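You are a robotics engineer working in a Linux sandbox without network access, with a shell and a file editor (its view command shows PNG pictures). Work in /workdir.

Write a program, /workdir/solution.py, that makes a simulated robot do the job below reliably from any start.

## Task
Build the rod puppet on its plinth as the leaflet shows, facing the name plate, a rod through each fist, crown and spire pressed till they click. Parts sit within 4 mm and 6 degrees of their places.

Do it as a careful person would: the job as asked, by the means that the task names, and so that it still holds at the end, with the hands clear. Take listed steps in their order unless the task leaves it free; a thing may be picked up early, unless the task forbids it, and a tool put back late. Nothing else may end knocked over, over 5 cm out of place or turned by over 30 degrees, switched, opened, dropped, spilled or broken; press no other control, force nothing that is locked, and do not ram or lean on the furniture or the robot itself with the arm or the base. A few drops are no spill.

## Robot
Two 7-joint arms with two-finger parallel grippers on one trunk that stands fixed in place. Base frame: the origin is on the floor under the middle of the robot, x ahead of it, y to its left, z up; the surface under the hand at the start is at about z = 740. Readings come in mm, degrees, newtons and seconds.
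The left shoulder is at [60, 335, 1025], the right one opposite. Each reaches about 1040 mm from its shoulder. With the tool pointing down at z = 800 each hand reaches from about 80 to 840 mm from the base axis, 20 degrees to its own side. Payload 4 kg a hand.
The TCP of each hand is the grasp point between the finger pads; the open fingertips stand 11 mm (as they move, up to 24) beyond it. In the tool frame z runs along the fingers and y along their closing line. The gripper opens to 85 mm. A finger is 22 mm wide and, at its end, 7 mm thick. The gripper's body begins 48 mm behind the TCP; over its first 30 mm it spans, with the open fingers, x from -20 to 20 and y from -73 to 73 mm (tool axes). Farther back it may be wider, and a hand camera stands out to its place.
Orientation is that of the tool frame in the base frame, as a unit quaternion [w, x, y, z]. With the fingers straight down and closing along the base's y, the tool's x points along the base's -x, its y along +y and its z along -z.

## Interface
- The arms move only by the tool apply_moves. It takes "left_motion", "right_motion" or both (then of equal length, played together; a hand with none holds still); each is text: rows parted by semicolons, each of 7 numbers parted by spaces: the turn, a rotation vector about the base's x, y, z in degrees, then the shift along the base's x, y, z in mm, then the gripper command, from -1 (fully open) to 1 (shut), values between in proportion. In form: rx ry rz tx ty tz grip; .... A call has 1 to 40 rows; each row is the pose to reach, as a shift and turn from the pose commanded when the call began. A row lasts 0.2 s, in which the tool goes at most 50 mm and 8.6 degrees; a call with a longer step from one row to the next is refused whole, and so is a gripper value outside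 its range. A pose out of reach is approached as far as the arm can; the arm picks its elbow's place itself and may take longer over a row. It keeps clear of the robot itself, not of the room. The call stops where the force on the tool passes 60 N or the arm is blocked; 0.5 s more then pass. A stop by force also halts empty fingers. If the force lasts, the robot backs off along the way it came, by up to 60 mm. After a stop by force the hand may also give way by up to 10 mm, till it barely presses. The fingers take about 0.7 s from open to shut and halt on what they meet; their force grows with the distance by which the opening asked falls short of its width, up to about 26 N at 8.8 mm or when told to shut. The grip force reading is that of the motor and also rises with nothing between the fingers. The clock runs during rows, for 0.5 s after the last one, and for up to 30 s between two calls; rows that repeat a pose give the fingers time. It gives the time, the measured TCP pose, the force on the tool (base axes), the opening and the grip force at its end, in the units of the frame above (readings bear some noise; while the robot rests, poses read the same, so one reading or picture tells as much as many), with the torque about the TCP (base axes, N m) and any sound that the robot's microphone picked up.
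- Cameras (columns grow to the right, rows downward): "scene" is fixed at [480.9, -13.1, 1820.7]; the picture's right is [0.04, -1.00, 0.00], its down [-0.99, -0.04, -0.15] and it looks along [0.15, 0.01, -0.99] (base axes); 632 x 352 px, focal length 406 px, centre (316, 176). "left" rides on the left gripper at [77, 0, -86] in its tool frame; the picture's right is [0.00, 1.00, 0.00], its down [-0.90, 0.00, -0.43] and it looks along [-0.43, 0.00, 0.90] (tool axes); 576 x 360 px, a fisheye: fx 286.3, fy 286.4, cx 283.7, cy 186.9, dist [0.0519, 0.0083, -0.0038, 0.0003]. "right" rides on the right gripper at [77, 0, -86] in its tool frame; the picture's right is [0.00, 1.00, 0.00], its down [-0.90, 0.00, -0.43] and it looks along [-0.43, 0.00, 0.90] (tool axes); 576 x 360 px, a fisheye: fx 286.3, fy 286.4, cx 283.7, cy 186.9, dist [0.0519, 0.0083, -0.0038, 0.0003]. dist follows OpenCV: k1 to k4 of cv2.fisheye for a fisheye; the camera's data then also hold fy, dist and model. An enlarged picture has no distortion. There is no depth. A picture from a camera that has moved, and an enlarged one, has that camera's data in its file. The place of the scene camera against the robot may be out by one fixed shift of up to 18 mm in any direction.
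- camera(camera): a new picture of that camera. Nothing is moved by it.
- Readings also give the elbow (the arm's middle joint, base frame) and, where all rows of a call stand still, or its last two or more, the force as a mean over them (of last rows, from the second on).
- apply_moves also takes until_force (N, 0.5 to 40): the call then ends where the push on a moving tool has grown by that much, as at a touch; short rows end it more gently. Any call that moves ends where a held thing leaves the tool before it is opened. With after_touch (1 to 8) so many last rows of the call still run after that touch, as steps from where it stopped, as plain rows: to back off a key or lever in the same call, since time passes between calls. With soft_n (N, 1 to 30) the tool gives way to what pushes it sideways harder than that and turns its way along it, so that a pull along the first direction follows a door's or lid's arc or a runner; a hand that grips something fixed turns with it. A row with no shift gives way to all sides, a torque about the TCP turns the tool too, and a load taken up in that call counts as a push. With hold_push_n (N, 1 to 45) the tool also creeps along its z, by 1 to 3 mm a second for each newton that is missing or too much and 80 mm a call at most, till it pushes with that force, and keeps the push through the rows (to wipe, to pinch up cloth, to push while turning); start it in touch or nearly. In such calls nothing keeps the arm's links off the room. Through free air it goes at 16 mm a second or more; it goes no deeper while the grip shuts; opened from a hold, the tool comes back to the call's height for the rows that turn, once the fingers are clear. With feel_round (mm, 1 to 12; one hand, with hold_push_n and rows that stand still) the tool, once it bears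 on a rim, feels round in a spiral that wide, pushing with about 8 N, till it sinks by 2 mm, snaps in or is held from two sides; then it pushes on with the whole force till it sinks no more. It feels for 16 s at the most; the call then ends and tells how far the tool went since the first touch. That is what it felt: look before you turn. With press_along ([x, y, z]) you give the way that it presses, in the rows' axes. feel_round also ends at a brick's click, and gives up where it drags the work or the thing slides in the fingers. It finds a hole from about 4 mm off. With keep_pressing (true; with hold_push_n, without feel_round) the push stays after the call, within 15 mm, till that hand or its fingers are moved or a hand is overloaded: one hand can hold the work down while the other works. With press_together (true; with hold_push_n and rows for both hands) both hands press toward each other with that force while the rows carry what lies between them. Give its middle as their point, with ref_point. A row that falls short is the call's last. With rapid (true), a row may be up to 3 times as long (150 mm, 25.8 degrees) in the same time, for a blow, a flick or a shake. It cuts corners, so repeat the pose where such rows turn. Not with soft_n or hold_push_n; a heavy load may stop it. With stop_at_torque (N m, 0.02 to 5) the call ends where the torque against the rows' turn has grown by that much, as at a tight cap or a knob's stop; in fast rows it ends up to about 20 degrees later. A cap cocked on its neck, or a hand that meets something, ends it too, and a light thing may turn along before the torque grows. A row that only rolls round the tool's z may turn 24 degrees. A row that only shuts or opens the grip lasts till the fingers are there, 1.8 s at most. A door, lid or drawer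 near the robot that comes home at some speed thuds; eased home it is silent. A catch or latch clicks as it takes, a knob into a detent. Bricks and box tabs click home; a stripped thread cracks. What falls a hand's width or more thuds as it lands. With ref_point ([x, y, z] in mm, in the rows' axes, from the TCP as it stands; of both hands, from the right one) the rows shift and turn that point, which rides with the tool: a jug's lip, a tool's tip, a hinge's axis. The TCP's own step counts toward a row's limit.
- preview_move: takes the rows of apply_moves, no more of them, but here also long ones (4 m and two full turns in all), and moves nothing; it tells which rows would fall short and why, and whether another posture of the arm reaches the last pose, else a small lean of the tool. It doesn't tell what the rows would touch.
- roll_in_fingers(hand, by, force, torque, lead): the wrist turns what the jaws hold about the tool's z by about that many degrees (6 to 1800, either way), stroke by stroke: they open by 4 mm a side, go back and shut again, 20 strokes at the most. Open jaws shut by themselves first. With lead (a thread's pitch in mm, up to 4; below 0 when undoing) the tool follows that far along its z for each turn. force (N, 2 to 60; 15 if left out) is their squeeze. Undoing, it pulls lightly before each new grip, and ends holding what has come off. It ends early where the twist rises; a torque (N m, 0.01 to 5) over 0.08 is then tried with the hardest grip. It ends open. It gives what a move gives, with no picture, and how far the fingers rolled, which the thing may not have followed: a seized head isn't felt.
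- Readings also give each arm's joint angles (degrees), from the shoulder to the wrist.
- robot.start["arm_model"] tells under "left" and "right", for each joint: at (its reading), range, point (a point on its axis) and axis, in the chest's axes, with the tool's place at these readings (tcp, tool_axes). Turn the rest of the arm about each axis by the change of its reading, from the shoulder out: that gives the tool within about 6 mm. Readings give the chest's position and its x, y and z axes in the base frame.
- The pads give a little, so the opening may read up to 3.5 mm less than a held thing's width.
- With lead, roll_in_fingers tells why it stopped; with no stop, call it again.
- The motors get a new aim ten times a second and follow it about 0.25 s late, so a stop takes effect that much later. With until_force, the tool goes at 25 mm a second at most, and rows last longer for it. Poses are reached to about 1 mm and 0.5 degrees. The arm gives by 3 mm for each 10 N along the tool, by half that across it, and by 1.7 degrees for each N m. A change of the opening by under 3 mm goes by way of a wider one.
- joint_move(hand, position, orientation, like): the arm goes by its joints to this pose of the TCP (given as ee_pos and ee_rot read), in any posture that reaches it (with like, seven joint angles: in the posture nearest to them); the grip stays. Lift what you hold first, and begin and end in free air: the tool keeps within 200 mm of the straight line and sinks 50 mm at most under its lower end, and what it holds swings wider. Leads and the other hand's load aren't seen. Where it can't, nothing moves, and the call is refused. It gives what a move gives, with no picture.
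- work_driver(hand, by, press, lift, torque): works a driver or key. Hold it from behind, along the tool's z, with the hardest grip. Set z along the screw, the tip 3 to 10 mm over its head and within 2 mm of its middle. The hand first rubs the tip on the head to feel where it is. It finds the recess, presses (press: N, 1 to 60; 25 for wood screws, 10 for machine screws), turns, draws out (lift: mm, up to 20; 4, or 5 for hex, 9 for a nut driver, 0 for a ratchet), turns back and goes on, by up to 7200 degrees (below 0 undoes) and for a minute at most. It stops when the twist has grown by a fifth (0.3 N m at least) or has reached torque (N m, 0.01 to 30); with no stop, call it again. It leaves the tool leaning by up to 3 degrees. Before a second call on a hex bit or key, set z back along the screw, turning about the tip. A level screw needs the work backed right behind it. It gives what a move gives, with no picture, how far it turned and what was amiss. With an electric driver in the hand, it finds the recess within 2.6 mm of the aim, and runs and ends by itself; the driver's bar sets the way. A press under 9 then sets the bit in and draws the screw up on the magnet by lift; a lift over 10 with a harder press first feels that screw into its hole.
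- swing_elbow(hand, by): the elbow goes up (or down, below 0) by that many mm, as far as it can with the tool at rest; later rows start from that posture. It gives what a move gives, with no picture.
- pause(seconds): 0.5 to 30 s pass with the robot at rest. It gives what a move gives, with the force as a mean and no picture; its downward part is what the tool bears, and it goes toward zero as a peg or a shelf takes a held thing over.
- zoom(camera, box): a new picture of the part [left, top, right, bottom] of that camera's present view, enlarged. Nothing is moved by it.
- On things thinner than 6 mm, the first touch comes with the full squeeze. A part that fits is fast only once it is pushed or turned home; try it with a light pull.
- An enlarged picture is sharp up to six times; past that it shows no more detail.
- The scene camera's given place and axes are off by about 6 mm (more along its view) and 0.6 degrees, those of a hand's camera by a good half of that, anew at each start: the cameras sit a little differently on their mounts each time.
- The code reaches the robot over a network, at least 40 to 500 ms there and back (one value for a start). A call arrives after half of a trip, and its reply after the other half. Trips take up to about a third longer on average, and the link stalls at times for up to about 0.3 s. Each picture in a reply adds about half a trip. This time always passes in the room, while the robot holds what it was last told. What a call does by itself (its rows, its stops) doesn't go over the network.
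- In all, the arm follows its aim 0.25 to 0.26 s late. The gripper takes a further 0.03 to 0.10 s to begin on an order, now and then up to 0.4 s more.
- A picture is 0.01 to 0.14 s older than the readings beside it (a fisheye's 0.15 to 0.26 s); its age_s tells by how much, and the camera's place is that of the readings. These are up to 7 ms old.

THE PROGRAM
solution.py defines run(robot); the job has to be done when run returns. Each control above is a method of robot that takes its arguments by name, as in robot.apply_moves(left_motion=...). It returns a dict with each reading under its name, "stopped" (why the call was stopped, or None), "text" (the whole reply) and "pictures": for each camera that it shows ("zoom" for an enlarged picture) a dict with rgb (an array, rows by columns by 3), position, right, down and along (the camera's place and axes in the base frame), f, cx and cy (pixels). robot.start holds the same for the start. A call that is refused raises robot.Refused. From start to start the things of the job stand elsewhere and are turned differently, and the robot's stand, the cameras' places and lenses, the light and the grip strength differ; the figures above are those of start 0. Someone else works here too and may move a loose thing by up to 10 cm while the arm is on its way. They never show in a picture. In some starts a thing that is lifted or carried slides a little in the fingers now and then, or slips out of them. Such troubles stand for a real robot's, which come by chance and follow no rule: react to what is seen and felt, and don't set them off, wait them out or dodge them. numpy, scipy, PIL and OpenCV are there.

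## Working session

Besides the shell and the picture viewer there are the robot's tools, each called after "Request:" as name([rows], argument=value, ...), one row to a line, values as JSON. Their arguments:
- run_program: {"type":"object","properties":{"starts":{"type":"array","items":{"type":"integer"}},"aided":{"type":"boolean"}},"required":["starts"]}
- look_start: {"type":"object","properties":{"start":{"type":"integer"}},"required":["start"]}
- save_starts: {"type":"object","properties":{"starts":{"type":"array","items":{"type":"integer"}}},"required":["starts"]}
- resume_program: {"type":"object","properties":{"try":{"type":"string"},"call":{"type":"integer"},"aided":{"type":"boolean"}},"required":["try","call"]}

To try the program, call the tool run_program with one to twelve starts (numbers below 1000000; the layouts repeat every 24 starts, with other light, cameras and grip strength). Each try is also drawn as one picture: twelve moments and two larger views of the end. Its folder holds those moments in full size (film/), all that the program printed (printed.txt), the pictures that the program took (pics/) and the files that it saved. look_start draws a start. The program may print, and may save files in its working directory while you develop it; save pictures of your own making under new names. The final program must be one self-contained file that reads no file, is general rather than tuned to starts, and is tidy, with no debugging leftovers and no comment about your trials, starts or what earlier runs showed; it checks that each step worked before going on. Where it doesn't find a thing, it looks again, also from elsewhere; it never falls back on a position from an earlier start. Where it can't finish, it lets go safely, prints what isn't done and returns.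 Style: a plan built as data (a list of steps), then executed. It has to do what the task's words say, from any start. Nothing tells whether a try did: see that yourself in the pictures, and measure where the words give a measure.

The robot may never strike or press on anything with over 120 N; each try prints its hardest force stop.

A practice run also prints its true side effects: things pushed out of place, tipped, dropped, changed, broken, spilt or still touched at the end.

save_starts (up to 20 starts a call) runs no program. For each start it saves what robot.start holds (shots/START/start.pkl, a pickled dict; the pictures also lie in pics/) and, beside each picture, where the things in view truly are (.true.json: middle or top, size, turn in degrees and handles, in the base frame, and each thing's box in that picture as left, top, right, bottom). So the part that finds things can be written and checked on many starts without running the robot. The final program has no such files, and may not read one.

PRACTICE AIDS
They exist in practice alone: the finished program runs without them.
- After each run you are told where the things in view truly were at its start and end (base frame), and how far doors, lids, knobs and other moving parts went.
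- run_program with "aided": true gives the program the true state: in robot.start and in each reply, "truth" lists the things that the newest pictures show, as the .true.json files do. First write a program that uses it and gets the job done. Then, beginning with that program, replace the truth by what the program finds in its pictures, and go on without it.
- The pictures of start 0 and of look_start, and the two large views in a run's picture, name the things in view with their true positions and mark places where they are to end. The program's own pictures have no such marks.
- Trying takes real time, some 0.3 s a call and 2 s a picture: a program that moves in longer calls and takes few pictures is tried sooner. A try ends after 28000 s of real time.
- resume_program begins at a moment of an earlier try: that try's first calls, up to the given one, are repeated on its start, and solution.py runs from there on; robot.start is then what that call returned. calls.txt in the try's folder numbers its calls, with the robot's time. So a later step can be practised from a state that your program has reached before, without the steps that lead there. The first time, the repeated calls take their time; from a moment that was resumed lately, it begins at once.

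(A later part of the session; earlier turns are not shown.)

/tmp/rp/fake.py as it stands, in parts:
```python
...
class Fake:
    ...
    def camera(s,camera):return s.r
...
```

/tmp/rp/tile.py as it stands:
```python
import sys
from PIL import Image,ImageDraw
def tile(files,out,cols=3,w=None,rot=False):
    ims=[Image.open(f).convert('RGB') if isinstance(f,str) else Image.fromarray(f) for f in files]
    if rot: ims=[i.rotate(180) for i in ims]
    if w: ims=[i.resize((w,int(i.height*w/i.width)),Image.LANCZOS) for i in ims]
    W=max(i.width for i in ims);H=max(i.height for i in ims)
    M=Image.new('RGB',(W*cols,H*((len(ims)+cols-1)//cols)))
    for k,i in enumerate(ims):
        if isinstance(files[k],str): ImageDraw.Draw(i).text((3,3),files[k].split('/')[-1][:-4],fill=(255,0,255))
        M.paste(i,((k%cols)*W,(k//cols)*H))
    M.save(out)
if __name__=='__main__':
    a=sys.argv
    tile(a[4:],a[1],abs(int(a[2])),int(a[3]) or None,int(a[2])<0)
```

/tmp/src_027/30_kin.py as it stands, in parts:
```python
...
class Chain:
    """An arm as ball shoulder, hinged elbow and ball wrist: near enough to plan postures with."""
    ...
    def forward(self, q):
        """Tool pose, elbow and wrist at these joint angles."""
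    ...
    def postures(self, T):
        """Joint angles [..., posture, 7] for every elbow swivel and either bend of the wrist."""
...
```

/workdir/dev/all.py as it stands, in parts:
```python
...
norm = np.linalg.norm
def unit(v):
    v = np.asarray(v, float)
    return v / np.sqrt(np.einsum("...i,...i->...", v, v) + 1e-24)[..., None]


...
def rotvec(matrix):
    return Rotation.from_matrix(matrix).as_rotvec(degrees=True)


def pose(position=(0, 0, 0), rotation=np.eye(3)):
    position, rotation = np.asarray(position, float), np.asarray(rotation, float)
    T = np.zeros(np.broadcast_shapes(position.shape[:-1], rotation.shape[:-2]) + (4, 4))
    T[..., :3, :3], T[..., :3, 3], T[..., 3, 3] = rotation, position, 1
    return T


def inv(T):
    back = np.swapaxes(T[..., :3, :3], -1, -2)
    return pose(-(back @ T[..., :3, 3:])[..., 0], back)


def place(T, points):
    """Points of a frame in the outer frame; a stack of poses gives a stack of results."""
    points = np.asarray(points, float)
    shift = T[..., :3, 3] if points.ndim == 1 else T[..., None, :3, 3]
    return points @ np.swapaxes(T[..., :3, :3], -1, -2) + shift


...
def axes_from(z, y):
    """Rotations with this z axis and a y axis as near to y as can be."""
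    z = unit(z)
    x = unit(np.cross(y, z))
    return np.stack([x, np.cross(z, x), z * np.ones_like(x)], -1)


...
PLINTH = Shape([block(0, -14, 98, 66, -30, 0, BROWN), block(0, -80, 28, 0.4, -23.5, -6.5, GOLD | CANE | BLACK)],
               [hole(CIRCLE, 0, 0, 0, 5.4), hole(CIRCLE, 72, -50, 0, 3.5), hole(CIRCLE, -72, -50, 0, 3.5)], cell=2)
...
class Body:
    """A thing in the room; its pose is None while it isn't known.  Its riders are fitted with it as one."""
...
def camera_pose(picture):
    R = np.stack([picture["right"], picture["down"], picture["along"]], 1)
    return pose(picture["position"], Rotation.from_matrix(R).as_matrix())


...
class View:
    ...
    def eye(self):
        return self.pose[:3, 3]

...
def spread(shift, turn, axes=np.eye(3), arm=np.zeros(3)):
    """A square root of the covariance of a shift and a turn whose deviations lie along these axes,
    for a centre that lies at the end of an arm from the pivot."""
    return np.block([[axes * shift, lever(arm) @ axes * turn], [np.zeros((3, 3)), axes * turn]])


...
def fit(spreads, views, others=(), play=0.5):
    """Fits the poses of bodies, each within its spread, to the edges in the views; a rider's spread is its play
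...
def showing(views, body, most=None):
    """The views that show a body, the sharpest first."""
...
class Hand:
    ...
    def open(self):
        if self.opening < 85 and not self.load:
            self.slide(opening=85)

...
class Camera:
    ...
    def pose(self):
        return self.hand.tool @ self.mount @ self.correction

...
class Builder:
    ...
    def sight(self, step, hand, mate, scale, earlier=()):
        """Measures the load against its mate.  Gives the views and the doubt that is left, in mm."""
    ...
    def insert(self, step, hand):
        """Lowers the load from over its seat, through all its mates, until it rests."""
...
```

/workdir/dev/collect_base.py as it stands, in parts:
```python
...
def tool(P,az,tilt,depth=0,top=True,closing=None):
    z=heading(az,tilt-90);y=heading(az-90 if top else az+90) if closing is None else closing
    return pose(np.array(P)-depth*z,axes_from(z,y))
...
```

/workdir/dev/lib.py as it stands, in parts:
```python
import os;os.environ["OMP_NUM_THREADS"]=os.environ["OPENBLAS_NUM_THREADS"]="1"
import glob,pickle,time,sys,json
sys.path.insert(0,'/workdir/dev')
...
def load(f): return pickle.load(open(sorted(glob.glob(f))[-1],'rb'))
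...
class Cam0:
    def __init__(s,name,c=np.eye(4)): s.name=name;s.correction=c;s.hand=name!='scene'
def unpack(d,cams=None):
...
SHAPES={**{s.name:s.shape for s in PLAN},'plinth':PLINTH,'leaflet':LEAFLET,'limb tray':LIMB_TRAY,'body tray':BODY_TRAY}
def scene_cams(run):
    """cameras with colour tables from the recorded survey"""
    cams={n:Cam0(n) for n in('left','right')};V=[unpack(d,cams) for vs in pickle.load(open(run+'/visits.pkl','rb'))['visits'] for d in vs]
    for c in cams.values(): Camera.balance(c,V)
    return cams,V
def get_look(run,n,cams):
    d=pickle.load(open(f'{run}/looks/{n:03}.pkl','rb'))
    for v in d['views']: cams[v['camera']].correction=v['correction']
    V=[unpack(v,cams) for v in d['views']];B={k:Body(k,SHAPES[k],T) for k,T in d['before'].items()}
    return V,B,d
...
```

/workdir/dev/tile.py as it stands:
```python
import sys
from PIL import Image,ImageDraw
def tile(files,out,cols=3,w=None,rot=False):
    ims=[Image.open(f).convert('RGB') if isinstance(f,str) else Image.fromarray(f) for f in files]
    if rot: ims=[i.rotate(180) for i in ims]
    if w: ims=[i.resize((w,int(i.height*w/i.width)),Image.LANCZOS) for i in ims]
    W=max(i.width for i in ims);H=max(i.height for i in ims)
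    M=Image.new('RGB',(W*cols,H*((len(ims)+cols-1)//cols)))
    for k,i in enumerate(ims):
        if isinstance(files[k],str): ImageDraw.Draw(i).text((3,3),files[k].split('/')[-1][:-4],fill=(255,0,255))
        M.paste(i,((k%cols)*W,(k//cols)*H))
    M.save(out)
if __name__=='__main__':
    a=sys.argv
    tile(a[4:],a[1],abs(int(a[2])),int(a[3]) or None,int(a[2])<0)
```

```bash
cd /workdir; cat dev/t42.py | head -20; python3 - <<'E'
import sys; sys.path.insert(0,'dev'); from ed import *
sub('dev/lib.py',"s.hand=name!='scene'","s.hand=types.SimpleNamespace(load=None,side=name)","import glob,pickle","import types,glob,pickle")
E
python3 dev/cal.py 028_start161 x
```

```text
from t38 import *
def over(run,n,name,picks,size=600,cols=2,refit=True):
    b,V,d=look_scene(run,n);x=b.bodies[name];ims=[]
    for k in picks:
        v=V[k];x.pose=d['after'][name]
        f=fit({x:spread([1.5]*3,[1,1,1]) if refit else spread(.01,.01)},[v],b.scene.known)[x];print(k,f'{f.match:.2f} {f.length:.0f}',truth(d,x),norm(v.eye-x.centre).round())
        p=Probe(x,v,b.scene.known,1.5);o,t=p.peaks(.6);q=p.pixels;m=(q.min(0)+q.max(0))/2;h=max(q.max(0)-q.min(0))/2*1.15+6
        im=cv2.resize(cv2.getRectSubPix((255*(v.rgb/255.)**.75).astype('u1'),(int(2*h),int(2*h)),tuple(m.tolist())),(size,size),interpolation=cv2.INTER_CUBIC)
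        for a,oo,tt in zip((q-m+int(2*h)/2)*size/int(2*h),o,t): cv2.circle(im,tuple(a.astype(int).tolist()),2,(0,255,255) if tt*(abs(oo)<.3+1.5*p.blur)>.5 else (255,0,0),-1)
        ims.append(im)
    ims+=[ims[0]*0]*(-len(ims)%cols)
    cv2.imwrite('dev/t.png',np.vstack([np.hstack(ims[i:i+cols]) for i in range(0,len(ims),cols)])[...,::-1])
if __name__=='__main__':
    a=sys.argv;over(a[1],int(a[2]),a[3],[int(i) for i in a[4].split(',')],size=int(a[5]),cols=3)
028_start161 67 plinth err [-0.18  0.06  0.31]
   left used [ 0.73 -1.27  4.38 -0.2  -0.   -0.02] new [ 0.37  0.01  5.23  0.01 -0.09  0.48]  at tcp [-0.81  0.87  0.98] at 300 [-0.82  0.18  0.86]
   right used [-0.86  5.72  0.81  0.53  0.05 -0.44] new [ 1.09  3.58  0.96  0.21 -0.22 -0.04]  at tcp [ 1.23 -1.5  -0.02] at 300 [ 0.57 -0.42  0.16]
2 right 0.82 975 [-0.91  0.21 -0.55] [ 0.29 -0.23  0.12] 263
4 left 0.92 484 [ 0.87  0.94 -0.33] [-0.5   1.34  0.8 ] 258
6 right 0.95 814 [ 0.1  -1.28 -0.76] [ 1.33 -0.14  0.97] 383
6 left 0.83 223 [1.21 2.25 0.8 ] [-1.41  2.15  2.36] 416
8 right 0.75 1114 [-0.11 -0.08 -0.27] [ 0.11 -0.03 -0.08] 392
9 left 0.95 307 [ 1.01  0.96 -0.12] [-0.14  1.61  0.96] 184
11 left 0.97 604 [0.89 0.91 0.33] [-0.12  1.36  1.32] 235
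13 left 0.99 724 [ 0.43  1.49 -1.1 ] [-1.15  0.44 -0.14] 422
13 right 0.93 587 [-0.43 -0.01 -1.3 ] [ 0.02  0.11 -0.87] 386
14 right 0.94 571 [-0.31  0.01 -1.37] [ 0.19  0.01 -0.98] 360
15 left 0.96 780 [1.21 1.22 0.61] [0.43 1.12 1.4 ] 398
16 right 0.95 722 [-0.57  0.28 -1.37] [ 0.25 -0.07 -0.95] 306
19 left 0.96 834 [-0.24  2.71  0.22] [-0.18  0.65  0.31] 451
21 right 0.99 466 [ 0.29 -0.4  -0.18] [ 0.25 -0.7  -0.44] 329
25 right 0.95 207 [-2.   -0.56 -0.73] [ 0.4  -0.77  1.07] 367
29 right 0.99 793 [-0.18  2.   -1.81] [ 1.24  1.04 -1.31] 404
40 left 0.98 881 [ 2.1  -0.81  0.48] [ 0.47 -0.55  1.69] 492
40 right 0.90 605 [-1.2   0.44 -0.91] [0.22 0.24 0.1 ] 364
41 right 0.91 592 [-1.39  1.16 -1.04] [ 0.02  0.82 -0.14] 338
42 right 0.92 645 [-1.41  0.75 -0.86] [-0.11  0.55  0.05] 362
45 left 0.96 582 [ 1.21 -3.31 -0.1 ] [ 0.59 -1.04  1.05] 269
45 right 0.89 686 [-1.37 -0.58 -1.67] [ 0.06  0.05 -0.12] 433
46 left 0.95 599 [ 1.1  -3.38 -0.1 ] [ 0.53 -1.13  1.02] 275
46 right 0.85 868 [-0.88 -1.25 -2.3 ] [ 0.04  0.16 -0.65] 486
47 left 0.95 654 [ 1.15 -3.33  0.02] [ 0.58 -1.32  1.1 ] 255
48 left 0.94 691 [ 1.14 -3.02 -0.08] [ 0.53 -1.15  0.99] 243
49 left 0.95 717 [ 0.97 -2.99 -0.02] [ 0.53 -1.41  0.93] 288
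53 left 0.83 305 [ 2.28 -1.7  -0.37] [0.79 0.67 1.15] 265
53 right 0.93 328 [-2.04 -0.22 -2.08] [ 0.16 -0.18 -0.28] 399
54 left 0.83 332 [ 2.11 -1.54 -0.69] [0.62 0.61 0.79] 245
55 right 0.73 349 [-1.89  0.39 -0.77] [-0.25 -0.73 -0.2 ] 411
56 left 0.79 399 [ 2.27 -1.41 -0.62] [0.78 0.59 0.84] 235
57 left 0.86 550 [ 1.99 -1.67 -0.01] [0.69 0.09 1.33] 261
59 left 0.84 714 [ 1.36  2.02 -0.08] [0.61 0.92 0.52] 384
60 right 1.00 182 [-1.88  1.67 -1.32] [ 0.1   0.38 -0.59] 267
61 right 1.00 235 [-1.82  1.95 -1.32] [ 0.1   0.58 -0.68] 252
62 right 1.00 263 [-1.48  1.7  -1.35] [ 0.34  0.62 -0.6 ] 304
64 left 0.88 572 [1.58 1.1  1.02] [0.55 0.11 1.76] 387
64 right 0.84 868 [-1.4   0.42  0.14] [-0.52 -0.41  0.29] 334
65 right 0.78 857 [-1.2   0.45  0.04] [-0.28 -0.44  0.19] 307
66 left 0.96 470 [ 0.11 -1.51 -0.09] [ 1.14 -0.76  0.1 ] 356
67 right 0.80 840 [-1.12  0.88 -0.2 ] [-0.16 -0.08 -0.07] 289
68 right 0.79 901 [-1.25  0.17  0.08] [-0.35 -0.52  0.33] 341
70 left 0.93 614 [ 0.89 -1.29 -0.48] [ 1.85 -1.62 -0.46] 327
72 left 0.97 698 [0.78 1.84 0.08] [-0.18  1.12  0.83] 390
75 right 0.98 152 [-2.22  0.75 -1.71] [ 0.3  -0.03 -0.2 ] 273
77 left 0.99 727 [-0.02  1.04 -1.04] [ 0.47  0.39 -0.88] 291
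77 right 0.84 284 [-2.24  0.19 -3.38] [-0.31  0.67 -1.51] 478
78 right 0.85 312 [-2.21  0.34 -3.02] [-0.4   0.71 -1.32] 446
79 right 0.87 319 [-2.14  0.74 -3.38] [-0.36  1.01 -1.77] 426
80 right 0.94 511 [-1.71  0.97 -1.56] [-0.36  0.87 -0.54] 322
81 right 0.89 668 [-1.6   0.3  -0.43] [-0.42  0.45  0.62] 364
86 right 0.91 153 [-2.5  -0.77 -1.12] [-0.17 -0.82  0.72] 490
87 left 0.96 206 [-0.94 -2.19  0.23] [ 0.18 -1.71  0.33] 308
88 right 0.86 377 [-2.54  0.45 -0.55] [-0.51 -0.21  0.65] 492
89 left 0.94 201 [-0.6  -2.56  0.82] [ 0.22 -2.27  1.01] 326
90 left 0.97 289 [-1.06 -2.35  0.93] [-0.3  -2.17  1.12] 361
92 left 0.93 677 [ 1.72 -0.92 -0.26] [0.55 0.63 0.99] 458
92 right 0.78 297 [-1.44 -0.82  1.33] [ 0.1  -0.93  2.49] 411
93 right 0.90 323 [-1.44 -0.73 -0.1 ] [ 0.14 -0.75  1.15] 410
94 left 0.99 371 [-1.19 -1.61  0.34] [ 0.59 -0.79  0.23] 530
94 right 0.89 360 [-1.31 -0.17 -0.98] [ 0.07 -0.01  0.23] 417
95 right 0.93 487 [-1.46  0.07 -0.83] [-0.29 -0.06  0.02] 398
96 right 0.90 446 [-1.67  0.09 -0.67] [-0.34 -0.11  0.25] 385
97 right 0.90 353 [-1.46  0.19 -1.3 ] [ 0.07 -0.06 -0.25] 380
98 right 0.91 344 [-1.69  0.04 -0.74] [-0.13 -0.24  0.33] 377
99 left 0.90 785 [-0.25  2.74  0.88] [-0.15  0.05  0.85] 558
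```

```bash
cd /workdir; ls runs | grep -e ^027 -e ^028 | xargs -P2 -I{} python3 dev/cal.py {} 2>&1 | sed 's/  */ /g'
```

```text
Traceback (most recent call last):
 File "/workdir/dev/cal.py", line 3, in <module>
 run='runs/'+sys.argv[1];cams,SV=scene_cams(run)
 ~~~~~~~~~~^^^^^
 File "/workdir/dev/lib.py", line 80, in scene_cams
 for c in cams.values(): Camera.balance(c,V)
 ~~~~~~~~~~~~~~^^^^^
 File "/workdir/dev/all.py", line 1448, in balance
 tones = np.vstack([v.table_tones() for v in views if v.camera is self])
ValueError: need at least one array to concatenate
027_start127 53 plinth err [-0.09 0.25 0.25]
 left used [-1.31 0.06 1.76 -0.14 -0.46 0.27] new [-2.61 -0.1 0.98 -0.19 -0.3 0.23] at tcp [-0.97 -0.06 -0.8 ] at 300 [-0.47 0.1 -0.77]
 right used [ 2.96 0.19 -0.95 -0.13 0.22 -0.16] new [ 2.47 0.74 -1.88 -0.03 0.25 -0.26] at tcp [-0.35 0.37 -0.88] at 300 [-0.29 0.06 -0.93]
027_start136 68 plinth err [0.2 0.2 0.37]
 left used [-1.79 -2.42 7.54 -0.04 -0.27 0.09] new [-3.48 -1.51 9.39 0.08 0.15 -0.12] at tcp [-0.75 0.67 1.92] at 300 [0.53 0.26 1.85]
 right used [-2.66 -5.07 2.02 0.27 0.02 -0.02] new [-1.9 -4.1 0.28 0.32 -0.15 -0.14] at tcp [ 0.49 0.86 -1.72] at 300 [-0.17 0.69 -1.75]
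027_start138 62 plinth err [-0.56 0.41 0.51]
 left used [-2.59 1.77 3.93 0.08 -0.2 0.01] new [-0.92 1.12 3.74 0. -0.46 -0.09] at tcp [ 1.22 -0.51 -0.24] at 300 [ 0.3 -0.26 -0.2 ]
 right used [ 2.25 -0.48 -3.17 -0.24 -0.48 -0.13] new [ 1.5 -1.22 -4.3 -0.31 -0.39 -0.24] at tcp [-0.5 -0.6 -1.17] at 300 [-0.25 -0.36 -1.13]
027_start140 57 plinth err [0.55 0.26 0.1 ]
 left used [ 0.92 1.32 2.45 0.23 -0.09 0.54] new [-0.6 0.46 1.83 0.1 0.15 0.24] at tcp [-0.89 -0.62 -0.68] at 300 [-0.27 -0.22 -0.61]
 right used [ 0.07 -2. 5.17 0.35 0.08 0.4 ] new [-1.97 -1.14 4.7 0.5 0.24 0.25] at tcp [-1.65 0.6 -0.4 ] at 300 [-1.21 0.12 -0.48]
027_start141 57 plinth err [-0.21 -0.27 0.58]
 left used [-0.92 1.55 5.8 -0.1 0.19 -0.32] new [ 1.51 1.53 6.88 -0.03 -0.13 -0.27] at tcp [ 1.78 -0.16 1.13] at 300 [ 0.75 -0.41 1.09]
 right used [-1.25 2.1 -5.04 0.17 -0.12 -0.11] new [-1.73 2.46 -6.02 0.16 0. -0.02] at tcp [-0.31 0.38 -0.99] at 300 [ 0.15 0.41 -0.99]
027_start142 73 plinth err [ 0.88 -5.83 -0.43]
 left used [ 1.12 2.58 -1.33 -0.05 -0.31 0.24] new [ 0.73 1.64 1.68 -0.02 -0.42 0.26] at tcp [-0.62 -0.99 3.03] at 300 [-1. -1.09 3.01]
 right used [ 6.9 -1.54 -1.45 0. -0.01 0.37] new [ 8.44 -3.63 -1.96 -0.05 0.34 0.18] at tcp [ 2.31 -2.01 -0.54] at 300 [ 3.35 -1.84 -0.52]
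028_start144 60 plinth err [0.14 0.49 0.77]
 left used [-0.3 2.32 2.42 -0.26 0.13 -0.09] new [ 0.63 1.64 1.46 -0.32 -0.02 -0.13] at tcp [ 0.66 -0.55 -0.99] at 300 [ 0.15 -0.35 -0.96]
 right used [-3.21 -0.92 7.04 -0.33 -0.09 0.03] new [-3.69 -0.97 7.12 -0.31 0.02 -0.05] at tcp [-0.23 -0.08 0.09] at 300 [ 0.08 -0.13 0.08]
028_start148 64 plinth err [0.1 0.03 0.55]
 left used [ -3.49 0.25 -11.52 -0.16 0.03 -0.31] new [-2.46 -1.16 -9.68 -0.25 -0.18 -0.21] at tcp [ 0.56 -1.25 1.78] at 300 [-0.1 -0.96 1.83]
 right used [ 0.54 -0.22 6.01 0.07 0. -0.03] new [ 2.11 -1.36 7.35 -0.09 -0.2 0.12] at tcp [ 1.1 -0.83 1.25] at 300 [ 0.51 -0.3 1.34]
028_start157 65 plinth err [ 0.1 1.04 -0.09]
 left used [ 0.19 3.18 -6.69 0.27 -0.31 -0.01] new [-1.51 2.35 -7.69 0.14 -0.09 -0.11] at tcp [-1.22 -0.57 -1.07] at 300 [-0.54 -0.11 -0.99]
 right used [-0.09 -0.03 -2.92 -0.04 -0.1 0.49] new [-0.58 0.03 -3.65 0.02 -0.07 0.41] at tcp [-0.39 -0.06 -0.7 ] at 300 [-0.35 -0.28 -0.73]
028_start159 65 plinth err [ 0.25 -0.27 1.21]
 left used [ 1.56 -0.78 -1.87 0.26 0.03 -0.21] new [ 1.64 -1.22 -1.67 0.23 0.06 -0.53] at tcp [ 0.32 -0.38 0.18] at 300 [ 0.24 -0.28 0.2 ]
 right used [-3.32 -0.32 0.77 0.11 -0.13 -0.02] new [-3.52 0.26 0.59 0.16 -0.06 -0.16] at tcp [ 0.01 0.47 -0.16] at 300 [ 0.16 0.28 -0.19]
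028_start161 67 plinth err [-0.18 0.06 0.31]
 left used [ 0.73 -1.27 4.38 -0.2 -0. -0.02] new [ 0.37 0.01 5.23 0.01 -0.09 0.48] at tcp [-0.81 0.87 0.98] at 300 [-0.82 0.18 0.86]
 right used [-0.86 5.72 0.81 0.53 0.05 -0.44] new [ 1.09 3.58 0.96 0.21 -0.22 -0.04] at tcp [ 1.23 -1.5 -0.02] at 300 [ 0.57 -0.42 0.16]
028_start163 53 plinth err [-0.18 -0.65 0.59]
 left used [ 0.99 0.81 3.35 -0.39 -0.09 0.07] new [ 1.86 1.38 3.54 -0.22 -0.18 0.01] at tcp [0.73 0.24 0.29] at 300 [ 0.41 -0.32 0.19]
 right used [-1.15 -0.44 7.51 0.05 -0.61 -0. ] new [-0.77 0.09 6.99 0.13 -0.63 -0.15] at tcp [ 0.41 0.36 -0.48] at 300 [ 0.25 0.08 -0.52]
028_start164 15 plinth err [-0. 0.37 0.65]
 left used [ -3.77 -1.2 -11.22 -0.06 0.38 -0.16] new [ -0.8 -1.24 -11.62 0.01 0.02 -0.2 ] at tcp [ 2.3 -0.15 -0.35] at 300 [ 1.08 -0.36 -0.39]
 right used [-2.2 -1.57 0.12 -0.3 -0.4 0.19] new [-2.18 -1.34 -1. -0.26 -0.47 0.18] at tcp [-0.13 0.17 -1.1 ] at 300 [-0.38 0.07 -1.12]
```

```bash
cd /workdir; cat src/30_kin.py; cat > dev/cal2.py <<'E'
# gathers sightings of the plinth from all looks of a run, with joint angles
from lib import *
import re
name=sys.argv[1];run='runs/'+name;cams,SV=scene_cams(run)
st=pickle.load(open(run+'/state_01.pkl','rb'));S=st['start']
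chains={s:Chain(S['arm_model'][s],np.array(S['chest position'])) for s in cams}
jm={s:[] for s in cams}
for l in open(run+'/log.txt'):
    m=re.match(r'\d+ \d+s joint_move +(\w+) (\[.*?\]) (\[.*?\]) (\[.*?\])',l)
    if m: jm[m[1]].append(np.array(eval(m[4])))
mount={}
for s in cams:
    w,x,y,z=S[s+'_ee_rot'];tool=pose(S[s+'_ee_pos'],Rotation.from_quat([x,y,z,w]).as_matrix());mount[s]=inv(tool)@camera_pose(S['pictures'][s])
def joints(v):
    s=v.camera.name;tool=v.given@inv(mount[s]);Q=np.array(jm[s]);T=chains[s].forward(Q)[0]
    k=(norm(T[:,:3,3]-tool[:3,3],axis=1)+100*norm(T[:,:3,:3]-tool[:3,:3],axis=(1,2))).argmin()
    o=chains[s].postures(tool[None])[0];o=o[np.isfinite(o).all(1)]
    return tool,o[norm(o-Q[k],axis=1).argmin()] if len(o) else Q[k]
out=[];seen=[]
def take(v,P,o,n):
    if any(norm(v.eye-e)<10 for e in seen) or not showing([v],P): return
    b=Body('p',PLINTH,P.pose);fd=fit({b:spread([2.5]*3,[.6]*3)},[v],o)[b]
    if fd.length>150 and fd.match>.6:
        seen.append(v.eye);tool,q=joints(v)
        out.append(dict(side=v.camera.name,n=n,given=v.given,pose=v.pose,seen=b.pose,info=fd.information,match=fd.match,length=fd.length,tool=tool,q=q,lens={k:x for k,x in v.lens.items() if k!='rgb'}))
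for s,h in zip(cams,st['hands']): cams[s].correction=h['correction']
B={k:Body(k,SHAPES[k],T) for k,T in pickle.load(open(run+'/scene1.pkl','rb'))['poses'].items() if T is not None}
for v in SV[::-1]:
    v.pose=v.given@v.camera.correction;take(v,B['plinth'],[b for b in B.values() if b.name!='plinth'],0)
for f in sorted(glob.glob(run+'/looks/*.pkl')):
    n=int(f[-7:-4]);V,B,d=get_look(run,n,cams)
    if 'after' not in d or 'plinth' not in d['after']: continue
    for k,T in d['after'].items(): B[k].pose=T
    for v in V: take(v,B['plinth'],[b for b in B.values() if b.name!='plinth'],n)
pickle.dump(dict(s=out,start={k:S[k] for k in('arm_model','chest position')},mount=mount,used={k:c.correction for k,c in cams.items()},plinth=B['plinth'].pose),open(f'/tmp/cal_{name}.pkl','wb'));print(name,len(out))
E
ls runs | grep -e ^027 -e ^028 | grep -v -e 133 -e 142 | xargs -P2 -I{} python3 dev/cal2.py {} 2>&1 | tail -20
```

```text
# -------------------------------------------------------------------------------------- kinematics

UPPER_LINK, LOWER_LINK, WRIST_TO_TCP = 420.8, 314.4, 309.6
SWIVELS = np.arange(-60, 101, 10.0)


def _spin(axis, degrees):
    """Rotations about the y (1) or z (2) axis."""
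    c, s = np.cos(np.radians(degrees)), np.sin(np.radians(degrees))
    i, j = (axis + 1) % 3, (axis + 2) % 3
    R = np.zeros(np.shape(degrees) + (3, 3))
    R[..., axis, axis], R[..., i, i], R[..., j, j], R[..., j, i], R[..., i, j] = 1, c, c, s, -s
    return R


def _zyz(R):
    return np.degrees(np.stack([np.arctan2(R[..., 1, 2], R[..., 0, 2]),
                                np.arccos(np.clip(R[..., 2, 2], -1, 1)),
                                np.arctan2(R[..., 2, 1], -R[..., 2, 0])], -1))


def wrap(degrees):
    return (degrees + 180) % 360 - 180


class Chain:
    """An arm as ball shoulder, hinged elbow and ball wrist: near enough to plan postures with."""

    def __init__(self, model, chest):
        points, axes = np.array(model["point"]), np.array(model["axis"])
        self.shoulder = np.array([*points[0, :2], 0.0]) + chest
        self.outward = np.sign(points[0, 1])
        self.limits = np.array(model["range"])
        along = {0: Z, 2: points[3] - points[1], 4: points[5] - points[3], 6: points[6] - points[5]}
        self.signs = np.array([np.sign(axes[i] @ along[i]) if i in along else 1 for i in range(7)])
        self.flange = np.eye(3)
        bare = self.forward(np.array(model["at"]))[0][:3, :3]
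        self.flange = rot(Z * round(rotvec(bare.T @ np.array(model["tool_axes"]).T)[2] / 90) * 90)

    def forward(self, q):
        """Tool pose, elbow and wrist at these joint angles."""
        a = q * self.signs
        R = _spin(2, a[..., 0]) @ _spin(1, a[..., 1]) @ _spin(2, a[..., 2])
        elbow = self.shoulder + UPPER_LINK * R[..., 2]
        R = R @ _spin(1, a[..., 3])
        wrist = elbow + LOWER_LINK * R[..., 2]
        R = R @ _spin(2, a[..., 4]) @ _spin(1, a[..., 5]) @ _spin(2, a[..., 6]) @ self.flange
        return pose(wrist + WRIST_TO_TCP * R[..., 2], R), elbow, wrist

    def postures(self, T):
        """Joint angles [..., posture, 7] for every elbow swivel and either bend of the wrist."""
        T = T[..., None, :, :]
        span = T[..., :3, 3] - WRIST_TO_TCP * T[..., :3, 2] - self.shoulder
        d = np.clip(norm(span, axis=-1, keepdims=True), 150, UPPER_LINK + LOWER_LINK - 0.01)
        along = unit(span)
        up = unit(Z - along * along[..., 2:])
        side = np.cross(up, along) * self.outward
        foot = (UPPER_LINK ** 2 - LOWER_LINK ** 2 + d ** 2) / (2 * d)
        swivel = np.radians(SWIVELS)[:, None]
        elbow = foot * along + np.sqrt(UPPER_LINK ** 2 - foot ** 2) * (np.cos(swivel) * up + np.sin(swivel) * side)
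        fore = d * along - elbow
        hinge = np.cross(elbow, fore)
        wrist = _zyz(np.swapaxes(axes_from(fore, hinge), -1, -2) @ T[..., :3, :3] @ self.flange.T)
        q = np.concatenate([_zyz(axes_from(elbow, hinge)), angle(elbow, fore)[..., None], wrist], -1)
        flipped = q * [1, 1, 1, 1, 1, -1, 1] + [0, 0, 0, 0, 180, 0, 180]
        return wrap(np.concatenate([q, flipped], -2) * self.signs)

    def steady(self, q):
        """Whether the arm can halt in a posture: clear of its limits and of singular ones."""
        return (np.all((q > self.limits[:, 0] + 5) & (q < self.limits[:, 1] - 5))
                and q[1] > 8 and q[3] > 20 and abs(q[5]) > 12)

    def strain(self, q):
        """0 for an easy posture, growing towards joint limits and singular postures; inf past them."""
        room = np.minimum(q - self.limits[:, 0], self.limits[:, 1] - q)
        cost = np.sum(np.clip(1 - room / [25, 20, 25, 30, 30, 20, 30], 0, None) ** 2, -1) * 3
        cost += 4 * np.clip(1 - abs(q[..., 5]) / 40, 0, None) ** 2 + 3 * np.clip(1 - q[..., 1] / 25, 0, None) ** 2
        cost += 2 * (q[..., 4] / 150) ** 4 + 8 * np.clip(1 - q[..., 3] / 45, 0, None) ** 2
        return np.where(room.min(-1) < 5, np.inf, cost)

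027_start136 79
027_start127 64
027_start140 71
027_start138 75
028_start144 73
027_start141 72
028_start148 78
028_start157 78
028_start159 78
028_start161 77
028_start164 31
028_start163 63
```

```bash
cd /workdir; cat > dev/cal3.py <<'E'
from lib import *
def rows_of(D,extras):
    chains={s:Chain(D['start']['arm_model'][s],np.array(D['start']['chest position'])) for s in('left','right')}
    P=D['plinth'];c=place(P,PLINTH.centre);out=[]
    for s in D['s']:
        k=s['side']=='right';R=s['pose'][:3,:3];sight=c-s['pose'][:3,3];ch=chains[s['side']]
        miss=np.r_[place(s['seen'],PLINTH.centre)-c,rotvec(s['seen'][:3,:3]@P[:3,:3].T)]
        per=[-spread(1,1,R,sight)];sig=[np.repeat([4,.5],3)]
        if 'joint' in extras:
            T0=ch.forward(s['q'])[0];Ts=ch.forward(s['q']+.01*np.eye(7))[0]@inv(T0)
            per.append(-np.array([np.r_[place(T,c)-c,rotvec(T[:3,:3])] for T in Ts]).T/.01);sig.append(np.full(7,extras['joint']))
        if 'base' in extras:
            per.append(-spread(1,1,np.eye(3),c-ch.shoulder));sig.append(np.repeat([1.5,.15],3))
        if 'scale' in extras:
            per.append(np.r_[(sight@R[:,2])*R[:,2],0,0,0][:,None]/100);sig.append([.5])
        if 'links' in extras:
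            T0,e,w=ch.forward(s['q']);per.append(np.array([np.r_[unit(e-ch.shoulder),0,0,0],np.r_[unit(w-e),0,0,0]]).T);sig.append([1,1])
        if 'sag' in extras:
            T0,e,w=ch.forward(s['q']);Ts=ch.forward(s['q']+.01*np.eye(7));Jq=-np.array([np.r_[place(T,c)-c,rotvec(T[:3,:3])] for T in Ts[0]@inv(T0)]).T/.01
            tq=((Ts[1]-e)[:,2]*2+(Ts[2]-w)[:,2]*3+(Ts[0]-T0)[:,2,3]*1)/.01/30
            per.append(Jq*tq);sig.append([.1,.1,.1,.1,.5,.5,.5])
        A=np.hstack(per);n=A.shape[1];J=np.zeros((6,6+2*n));J[:,:6]=np.eye(6);J[:,6+k*n:6+k*n+n]=A
        bias=spread(norm(sight)*np.array([5e-4,5e-4,3e-3]),[.4,.4,.06],axes_from(sight,R[:,1]))
        out.append((J,miss,np.linalg.inv(np.linalg.inv(s['info'])+bias@bias.T),axes_from(sight,R[:,1])))
    return out,np.r_[100,100,1.5,.1,.1,30,np.tile(np.concatenate(sig),2)],n
def solve(rows,sig,prior):
    t=np.ones(len(rows))
    for _ in range(6):
        H=np.diag(sig**-2.)+sum(w*J.T@W@J for w,(J,_,W,_) in zip(t,rows));x=np.linalg.solve(H,prior/sig**2+sum(w*J.T@W@m for w,(J,m,W,_) in zip(t,rows)))
        t=np.array([1/(1+(J@x-m)@W@(J@x-m)/12) for J,m,W,_ in rows])
    return x
def prior_of(D,sig,n):
    p=np.zeros(len(sig))
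    for k,s in enumerate(('left','right')): C=D['used'][s];p[6+k*n:12+k*n]=-np.r_[C[:3,3],rotvec(C[:3,:3])]
    return p
if __name__=='__main__':
  Ds=[pickle.load(open(f,'rb')) for f in sorted(glob.glob('/tmp/cal_0*.pkl'))]
  for extras in [{},{'joint':.15},{'base':1},{'scale':1},{'links':1},{'sag':1},{'joint':.15,'scale':1},{'joint':.15,'base':1,'scale':1,'links':1,'sag':1}]:
    res=[];first=[]
    for D in Ds:
        rows,sig,n=rows_of(D,extras);p=prior_of(D,sig,n);N=len(rows);e=[];late=[i for i in range(N) if D['s'][i]['n']>0]
        for part in np.array_split(late,6):
            x=solve([r for i,r in enumerate(rows) if i not in part],sig,p);e+=[((rows[i][0]@x-rows[i][1])[:3]@rows[i][3]) for i in part if D['s'][i]['length']>400]
        res.append(np.sqrt(np.mean(np.square(e),0)))
        x=solve([r for i,r in enumerate(rows) if i not in late],sig,p);first.append(np.sqrt(np.mean(np.square([((rows[i][0]@x-rows[i][1])[:3]@rows[i][3]) for i in late if D['s'][i]['length']>400]),0)))
    print(extras,'cv',np.mean(res,0),'from survey',np.mean(first,0),'\n    ',norm(np.array(res)[:,:2],axis=1))
E
python3 dev/cal3.py
```

```text
{} cv [0.61 0.54 0.92] from survey [0.91 0.7  1.  ] 
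     [0.71 1.18 0.74 0.9  0.84 0.69 0.82 0.86 0.8  1.32 0.73 0.38]
{'joint': 0.15} cv [0.27 0.25 0.76] from survey [0.5  0.47 0.82] 
     [0.37 0.38 0.32 0.51 0.45 0.29 0.33 0.39 0.31 0.36 0.52 0.27]
{'base': 1} cv [0.27 0.25 0.76] from survey [0.39 0.36 0.76] 
     [0.34 0.44 0.31 0.5  0.4  0.26 0.31 0.34 0.35 0.35 0.56 0.26]
{'scale': 1} cv [0.6  0.55 0.95] from survey [0.91 0.71 1.  ] 
     [0.71 1.15 0.74 0.93 0.84 0.67 0.83 0.86 0.82 1.33 0.74 0.38]
{'links': 1} cv [0.28 0.28 0.81] from survey [0.47 0.43 0.8 ] 
     [0.33 0.44 0.33 0.5  0.49 0.29 0.45 0.36 0.33 0.44 0.56 0.3 ]
{'sag': 1} cv [0.36 0.31 0.82] from survey [0.64 0.51 0.82] 
     [0.44 0.54 0.41 0.58 0.55 0.39 0.43 0.43 0.39 0.45 0.66 0.44]
{'joint': 0.15, 'scale': 1} cv [0.28 0.26 0.76] from survey [0.5  0.49 0.82] 
     [0.38 0.38 0.32 0.51 0.45 0.29 0.34 0.39 0.32 0.36 0.52 0.27]
{'joint': 0.15, 'base': 1, 'scale': 1, 'links': 1, 'sag': 1} cv [0.27 0.25 0.72] from survey [0.43 0.4  0.77] 
     [0.42 0.32 0.31 0.51 0.46 0.28 0.34 0.37 0.3  0.38 0.49 0.3 ]
```

```bash
cd /workdir; cat > dev/cal4.py <<'E'
from cal3 import *
for extras in [{'base':1},{'links':1},{'joint':.15}]:
  print(extras)
  for f in sorted(glob.glob('/tmp/cal_0*.pkl')):
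    D=pickle.load(open(f,'rb'));rows,sig,n=rows_of(D,extras);x=solve(rows,sig,prior_of(D,sig,n))
    print(f[-7:-4],x[:6],'L',x[12:6+n],'R',x[12+n:])
E
python3 dev/cal4.py | sed 's/  */ /g'
```

```text
{'base': 1}
127 [ 1.27 -0.68 -1.4 0.01 -0.04 0.13] L [-0.55 0.17 1.13 -0.06 -0.01 -0.03] R [ 0.55 -0.17 0.27 -0.04 -0.04 -0.03]
136 [-0.64 -0.18 1.06 0.18 0.1 0.04] L [ 0. -0.74 -1.03 -0.15 -0.05 -0.02] R [-0. 0.74 -0.03 -0.16 -0.05 0.02]
138 [ 1.7 -0.92 -0.2 0.03 -0.01 -0.05] L [-0.39 0.61 0.31 -0.04 0. -0.02] R [ 0.39 -0.61 -0.11 -0.05 -0. -0.02]
140 [ 0.83 -0.87 0.51 -0.03 0.01 0.13] L [-0.64 -0.1 0.4 -0.02 0.03 -0.06] R [ 0.64 0.1 -0.91 0.03 0.01 -0.02]
141 [ 0.04 -1.78 0.14 0.14 -0.07 -0.02] L [-0.03 1.09 -0.34 -0.18 0.1 -0.01] R [ 0.03 -1.09 0.2 -0.11 0.08 0. ]
144 [ 0.76 -0.7 0.5 0.01 0.07 -0.01] L [-0.42 0.66 -0. -0.03 -0.06 -0.01] R [ 0.42 -0.66 -0.5 -0.01 -0.04 -0.04]
148 [-0.47 -0.12 -0.81 0.05 0.02 -0.25] L [ 0.53 -0.59 0.58 -0.08 -0.05 0.03] R [-0.53 0.59 0.23 -0.07 -0.07 0.03]
157 [-0.29 -0.49 -1.2 -0.08 -0.11 -0.28] L [-0.61 -0.03 1.29 0.02 0.04 -0.03] R [ 0.61 0.03 -0.08 0.06 0.06 -0.04]
159 [ 0.28 -1.45 -0.17 0.07 0.02 0.08] L [-0.36 0.72 0.02 -0.09 -0.01 -0.02] R [ 0.36 -0.72 0.14 -0.06 -0.04 -0.02]
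161 [ 1.11 0.51 0.49 0.07 0.12 -0.26] L [ 0.74 -0.3 -0.26 -0.08 -0.11 0.05] R [-0.74 0.3 -0.23 -0.07 -0.11 0.04]
163 [ 0.74 0.43 -0.52 0.09 0.03 0.06] L [-0.21 0.15 -0.21 -0.1 -0.1 0.03] R [ 0.2 -0.16 0.73 -0.04 -0.03 -0.05]
164 [ 0.02 -0.6 0.42 -0.01 0.02 0.01] L [-0.35 0.5 0.12 -0.01 -0.01 -0. ] R [ 0.35 -0.5 -0.53 -0.01 0. -0.04]
{'links': 1}
127 [ 1.02 0.36 -2.4 0.06 -0.02 0.15] L [0.44 0.64] R [-0.34 -0.42]
136 [1.36 0.33 0.04 0.31 0.15 0.02] L [-1.63 -0.67] R [-1.12 -1.28]
138 [ 0.72 -0.02 0.02 0.07 -0.01 -0.03] L [0.84 0.93] R [0.46 0.12]
140 [ 2.16 -0.09 0.51 -0.04 -0.01 0.16] L [-0.28 0.09] R [-1.11 -1.1 ]
141 [-1.1 -0.82 1.49 0.27 -0.16 -0.04] L [0.87 1.01] R [1.07 0.62]
144 [-0.73 0.19 0.57 0.04 0.11 0.01] L [0.71 1.14] R [0.63 0.22]
148 [ 0.53 -0.34 -2.2 0.12 0.11 -0.26] L [-1.78 -0.59] R [-0.23 -0.49]
157 [ 0.34 0.12 -1.4 -0.1 -0.15 -0.25] L [0.09 0.33] R [-0.56 -0.66]
159 [-0.55 -0.3 -0.3 0.15 0.03 0.1 ] L [0.78 1.12] R [0.14 0.13]
161 [ 1.1 0.01 -0.79 0.14 0.22 -0.34] L [-1.31 -0.49] R [ 0.77 -0.13]
163 [-0.76 1.14 -1.46 0.17 0.07 0.06] L [0.57 0.63] R [0.97 0.14]
164 [-1.32 0.04 0.99 0. 0.02 0.03] L [0.89 0.95] R [0.75 0.2 ]
{'joint': 0.15}
127 [ 1.32 -2.05 -2.71 0.02 -0.03 0.02] L [ 0.16 -0.02 0.01 -0.02 -0.01 -0. 0.03] R [-0.14 0.06 0.04 -0.03 0.02 -0.01 0.03]
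136 [-1.19 0.29 0.98 0.33 0.09 -0.02] L [ 0.07 -0.08 -0.04 0.01 0.02 0.01 0.01] R [ 0.06 0. 0.03 0. -0.06 0.01 0.01]
138 [ 2.04 -1.7 -0.44 0.05 0. -0.15] L [ 0.07 -0.03 0.01 -0.01 -0. 0.01 0. ] R [-0.16 0.06 0.01 -0.03 0.01 -0. -0. ]
140 [ 0.84 -2.2 0.96 -0.05 -0.03 -0. ] L [ 0.17 -0.06 -0.02 0.02 0.01 0. 0.03] R [-0.12 0.05 0.02 -0.03 -0.02 -0. -0.01]
141 [ 0.6 -1.7 0.92 0.22 -0.13 -0.06] L [-0.04 -0.05 -0.03 0.02 -0.02 0. -0.02] R [-0.05 0.03 0.05 0.01 0.01 0. 0.01]
144 [ 0.54 -1.81 0.02 0.01 0.12 -0.12] L [ 0.05 -0.04 -0.03 0.02 0.01 -0. -0.01] R [-0.13 0.07 0.06 -0.03 -0.01 0.01 0.01]
148 [-0.9 0.86 -1.51 0.11 0.04 -0.17] L [-0.08 -0.09 -0.05 0.01 0. 0.01 -0.03] R [ 0.14 0.01 -0.01 -0.01 -0.01 0.01 -0.02]
157 [ 0.03 -2.56 -1.27 -0.14 -0.16 -0.42] L [ 0.17 -0.04 -0.02 -0.02 0. -0.01 -0. ] R [-0.16 0.04 0.03 -0.01 0.01 -0. -0.04]
159 [-0.03 -1.65 -0.6 0.15 0.05 -0.04] L [ 0.06 -0.03 -0. 0.03 0.01 0.02 -0.03] R [-0.17 0.03 -0.01 0.01 -0.01 -0. 0.01]
161 [ 0.68 1.61 -0.31 0.08 0.2 -0.12] L [-0.12 -0.06 -0.01 -0.02 -0.04 0.01 0.01] R [ 0.16 0.01 -0. 0.01 0.02 -0. 0.01]
163 [ 0.58 0.91 -1.6 0.17 0.06 -0. ] L [-0.04 -0.04 -0.02 0.01 0.03 0.01 0.01] R [-0.09 0.03 -0.02 -0.01 -0.03 -0.01 -0.02]
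164 [ 0.48 -1.19 0.45 -0.02 0.03 -0.01] L [-0.02 -0.03 -0.03 -0. 0. -0.01 -0.03] R [-0.11 0.04 0.04 -0.05 0. 0.01 -0.02]
```

```bash
cd /workdir; python3 - <<'E'
import sys; sys.path.insert(0,'dev'); from ed import *
sub('dev/cal3.py',"        if 'scale' in extras:","""        if 'shift' in extras:
            per.append(-np.eye(6)[:,:3]);sig.append(np.full(3,extras['shift']))
        if 'scale' in extras:""","np.array([5e-4,5e-4,3e-3]),[.4,.4,.06]","np.array(extras.get('b',[5e-4,5e-4,3e-3])),extras.get('r',[.4,.4,.06])","100,100,1.5,.1,.1,30,","100,100,1.5,*[extras.get('t',.1)]*2,30,",
"[{},{'joint':.15},{'base':1},{'scale':1},{'links':1},{'sag':1},{'joint':.15,'scale':1},{'joint':.15,'base':1,'scale':1,'links':1,'sag':1}]",
"[{'base':1},{'shift':1},{'shift':2},{'shift':1,'t':.3},{'shift':1,'scale':1},{'shift':1,'b':[5e-4,5e-4,1.5e-3]},{'shift':1,'b':[5e-4,5e-4,5e-3]},{'shift':1,'b':[1e-3,1e-3,3e-3]},{'shift':1,'r':[.2,.2,.06]},{'shift':1,'r':[.4,.4,.12]},{'shift':1,'r':[.8,.8,.12]}]")
E
python3 dev/cal3.py; python3 - <<'E'
import sys; sys.path.insert(0,'/workdir/dev')
from lib import *
for n in (10,40,92):
    d=pickle.load(open(f'/workdir/runs/028_start161/looks/{n:03}.pkl','rb'))
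    for v in d['views'][:2]: print(v['camera'],place(inv(d['tools'][v['camera']]),v['picture']['position']))
E
```

```text
{'base': 1} cv [0.27 0.25 0.76] from survey [0.39 0.36 0.76] 
     [0.34 0.44 0.31 0.5  0.4  0.26 0.31 0.34 0.35 0.35 0.56 0.26]
{'shift': 1} cv [0.26 0.25 0.76] from survey [0.39 0.35 0.76] 
     [0.34 0.44 0.31 0.5  0.4  0.26 0.3  0.34 0.34 0.35 0.55 0.26]
{'shift': 2} cv [0.27 0.25 0.76] from survey [0.4  0.38 0.76] 
     [0.34 0.44 0.31 0.5  0.4  0.26 0.3  0.34 0.34 0.35 0.55 0.26]
{'shift': 1, 't': 0.3} cv [0.26 0.25 0.76] from survey [0.39 0.35 0.76] 
     [0.34 0.44 0.31 0.5  0.4  0.26 0.3  0.34 0.34 0.35 0.55 0.26]
{'shift': 1, 'scale': 1} cv [0.26 0.25 0.77] from survey [0.4  0.36 0.75] 
     [0.34 0.43 0.32 0.5  0.4  0.26 0.31 0.35 0.33 0.35 0.56 0.23]
{'shift': 1, 'b': [0.0005, 0.0005, 0.0015]} cv [0.27 0.25 0.75] from survey [0.39 0.36 0.75] 
     [0.34 0.44 0.32 0.5  0.4  0.26 0.31 0.34 0.34 0.35 0.55 0.26]
{'shift': 1, 'b': [0.0005, 0.0005, 0.005]} cv [0.26 0.25 0.78] from survey [0.39 0.35 0.77] 
     [0.34 0.44 0.31 0.5  0.4  0.26 0.3  0.34 0.34 0.35 0.56 0.26]
{'shift': 1, 'b': [0.001, 0.001, 0.003]} cv [0.27 0.25 0.74] from survey [0.4  0.36 0.74] 
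     [0.34 0.44 0.32 0.5  0.4  0.26 0.31 0.34 0.33 0.36 0.55 0.28]
{'shift': 1, 'r': [0.2, 0.2, 0.06]} cv [0.26 0.25 0.76] from survey [0.37 0.35 0.76] 
     [0.34 0.44 0.31 0.5  0.4  0.26 0.3  0.34 0.34 0.35 0.56 0.26]
{'shift': 1, 'r': [0.4, 0.4, 0.12]} cv [0.27 0.25 0.76] from survey [0.38 0.35 0.76] 
     [0.34 0.45 0.31 0.5  0.4  0.26 0.3  0.34 0.34 0.35 0.55 0.26]
{'shift': 1, 'r': [0.8, 0.8, 0.12]} cv [0.27 0.25 0.76] from survey [0.4  0.36 0.75] 
     [0.34 0.45 0.31 0.5  0.4  0.26 0.3  0.34 0.34 0.35 0.55 0.26]
left [ 76.17   0.17 -87.57]
right [ 77.74  -0.47 -87.18]
left [ 77.45   1.26 -87.02]
right [ 76.49   0.16 -87.2 ]
left [ 77.38   0.68 -87.47]
right [ 76.22  -0.21 -87.78]
```

```bash
cd /workdir; cat > dev/cal5.py <<'E'
from cal3 import *
for f in sorted(glob.glob('/tmp/cal_0*.pkl')):
    D=pickle.load(open(f,'rb'));rows,sig,n=rows_of(D,{'shift':1});x=solve(rows,sig,prior_of(D,sig,n))
    run='runs/'+f[9:-4];data={'left':[],'right':[]}
    for g in sorted(glob.glob(run+'/looks/*.pkl'))[::2]:
        d=pickle.load(open(g,'rb'))
        if 'tools' not in d: continue
        for v in d['views'][:2]:
            if norm(d['tools'][v['camera']][:3,3]-v['picture']['position'])<120 and abs(place(inv(d['tools'][v['camera']]),v['picture']['position'])-[77,0,-86]).max()<6: data[v['camera']].append((d['tools'][v['camera']],camera_pose(v['picture'])))
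    o={}
    for s,L in data.items():
        A=np.vstack([np.c_[T[:3,:3],np.eye(3)] for T,C in L]);b=np.concatenate([C[:3,3]-T[:3,3] for T,C in L]);y=np.linalg.lstsq(A,b,rcond=None)[0]
        r=np.array([rotvec(T[:3,:3].T@C[:3,:3]@(L[0][0][:3,:3].T@L[0][1][:3,:3]).T) for T,C in L])
        o[s]=y[3:];print(f[-7:-4],s,y,'res',(A@y-b).std().round(2),'rot',r.std(0),'cal',x[12:15] if s=='left' else x[21:24])
    print('    L-R readings',o['left']-o['right'],'calibration',x[12:15]-x[21:24])
E
python3 dev/cal5.py | sed 's/  */ /g'
```

```text
127 left [ 76.85 -0. -86.14 1.29 -0.09 0.12] res 0.17 rot [0.07 0.06 0.05] cal [-0.8 0.17 0.97]
127 right [ 76.78 0.08 -86.19 -0.24 0.06 1.15] res 0.16 rot [0.05 0.06 0.05] cal [ 0.8 -0.17 -0.06]
 L-R readings [ 1.53 -0.15 -1.03] calibration [-1.6 0.33 1.04]
136 left [ 76.78 -0.06 -86.09 -0.04 1.57 0.26] res 0.16 rot [0.1 0.07 0.05] cal [-0.05 -0.99 0.26]
136 right [ 76.79 0.05 -86.05 0.07 -0.32 1.57] res 0.17 rot [0.06 0.08 0.05] cal [ 0.05 0.99 -0.52]
 L-R readings [-0.11 1.89 -1.32] calibration [-0.11 -1.98 0.78]
138 left [ 76.8 -0.02 -86.1 0.84 -1.03 0.26] res 0.17 rot [0.04 0.05 0.05] cal [-0.52 0.62 0.52]
138 right [ 76.82 -0.02 -86.17 -0.23 0.21 1.2 ] res 0.18 rot [0.05 0.06 0.05] cal [ 0.52 -0.62 -0.39]
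 L-R readings [ 1.07 -1.24 -0.94] calibration [-1.05 1.24 0.91]
140 left [ 76.86 0.01 -86.13 1.51 0.76 0.19] res 0.17 rot [0.07 0.05 0.05] cal [-0.92 -0.44 0.39]
140 right [ 76.81 -0.06 -86.16 -0.26 -0.29 1.5 ] res 0.18 rot [0.05 0.06 0.04] cal [ 0.92 0.44 -0.71]
 L-R readings [ 1.77 1.05 -1.31] calibration [-1.84 -0.88 1.1 ]
141 left [ 76.82 0.02 -86.15 0.15 -1.31 0.17] res 0.16 rot [0.07 0.06 0.04] cal [-0.07 0.85 0.35]
141 right [ 76.83 -0.02 -86.1 -0.13 0.24 1.11] res 0.18 rot [0.07 0.05 0.05] cal [ 0.07 -0.85 -0.68]
 L-R readings [ 0.28 -1.54 -0.93] calibration [-0.13 1.69 1.03]
144 left [ 76.85 -0.03 -86.05 0.84 -1.32 0.19] res 0.19 rot [0.05 0.05 0.04] cal [-0.48 0.76 0.51]
144 right [ 76.84 0.03 -86.15 -0.25 0.28 1.42] res 0.17 rot [0.05 0.04 0.05] cal [ 0.48 -0.76 -0.53]
 L-R readings [ 1.09 -1.6 -1.23] calibration [-0.95 1.52 1.05]
148 left [ 75.29 0.01 -82.93 -1.07 1.19 0.12] res 0.16 rot [0.06 0.05 0.04] cal [ 0.66 -0.64 0.85]
148 right [ 76.81 0.02 -86.13 0.29 -0.26 1.48] res 0.16 rot [0.05 0.04 0.04] cal [-0.66 0.64 -0.15]
 L-R readings [-1.36 1.46 -1.36] calibration [ 1.32 -1.29 1. ]
157 left [ 76.84 0.03 -86.09 1.23 0.18 0.2 ] res 0.15 rot [0.08 0.1 0.07] cal [-0.77 -0.08 0.79]
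157 right [ 76.78 -0.03 -86.15 -0.24 -0.13 1.17] res 0.15 rot [0.08 0.07 0.07] cal [ 0.77 0.08 -0.32]
 L-R readings [ 1.47 0.3 -0.98] calibration [-1.54 -0.16 1.11]
159 left [ 76.83 -0.01 -86.13 0.94 -1.33 0.2 ] res 0.17 rot [0.08 0.08 0.06] cal [-0.54 0.68 0.41]
159 right [ 76.79 -0.02 -86.07 -0.23 0.23 1.51] res 0.15 rot [0.06 0.07 0.04] cal [ 0.54 -0.68 -0.14]
 L-R readings [ 1.17 -1.56 -1.32] calibration [-1.07 1.36 0.54]
161 left [ 76.81 -0.06 -86.1 -1.5 0.68 0.21] res 0.17 rot [0.08 0.09 0.05] cal [ 0.99 -0.3 0.53]
161 right [ 76.75 0. -86.14 0.32 -0.09 1.51] res 0.17 rot [0.06 0.06 0.05] cal [-0.99 0.3 -0.33]
 L-R readings [-1.82 0.77 -1.3 ] calibration [ 1.99 -0.6 0.86]
163 left [ 76.83 -0.04 -86.15 -0.25 -1.03 0.2 ] res 0.15 rot [0.09 0.09 0.09] cal [-0.06 0.49 0.66]
163 right [ 76.83 -0.02 -86.04 -0.09 0.18 1.02] res 0.16 rot [0.08 0.07 0.05] cal [ 0.06 -0.49 -0.05]
 L-R readings [-0.16 -1.21 -0.82] calibration [-0.13 0.98 0.71]
164 left [ 75.85 0.06 -84.14 0.92 -1.15 -0.01] res 0.15 rot [0.05 0.04 0.04] cal [-0.42 0.69 0.34]
164 right [ 76.74 0.07 -86.2 -0.12 0.25 1.14] res 0.21 rot [0.05 0.06 0.03] cal [ 0.42 -0.69 -0.54]
 L-R readings [ 1.05 -1.4 -1.15] calibration [-0.84 1.38 0.89]
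```

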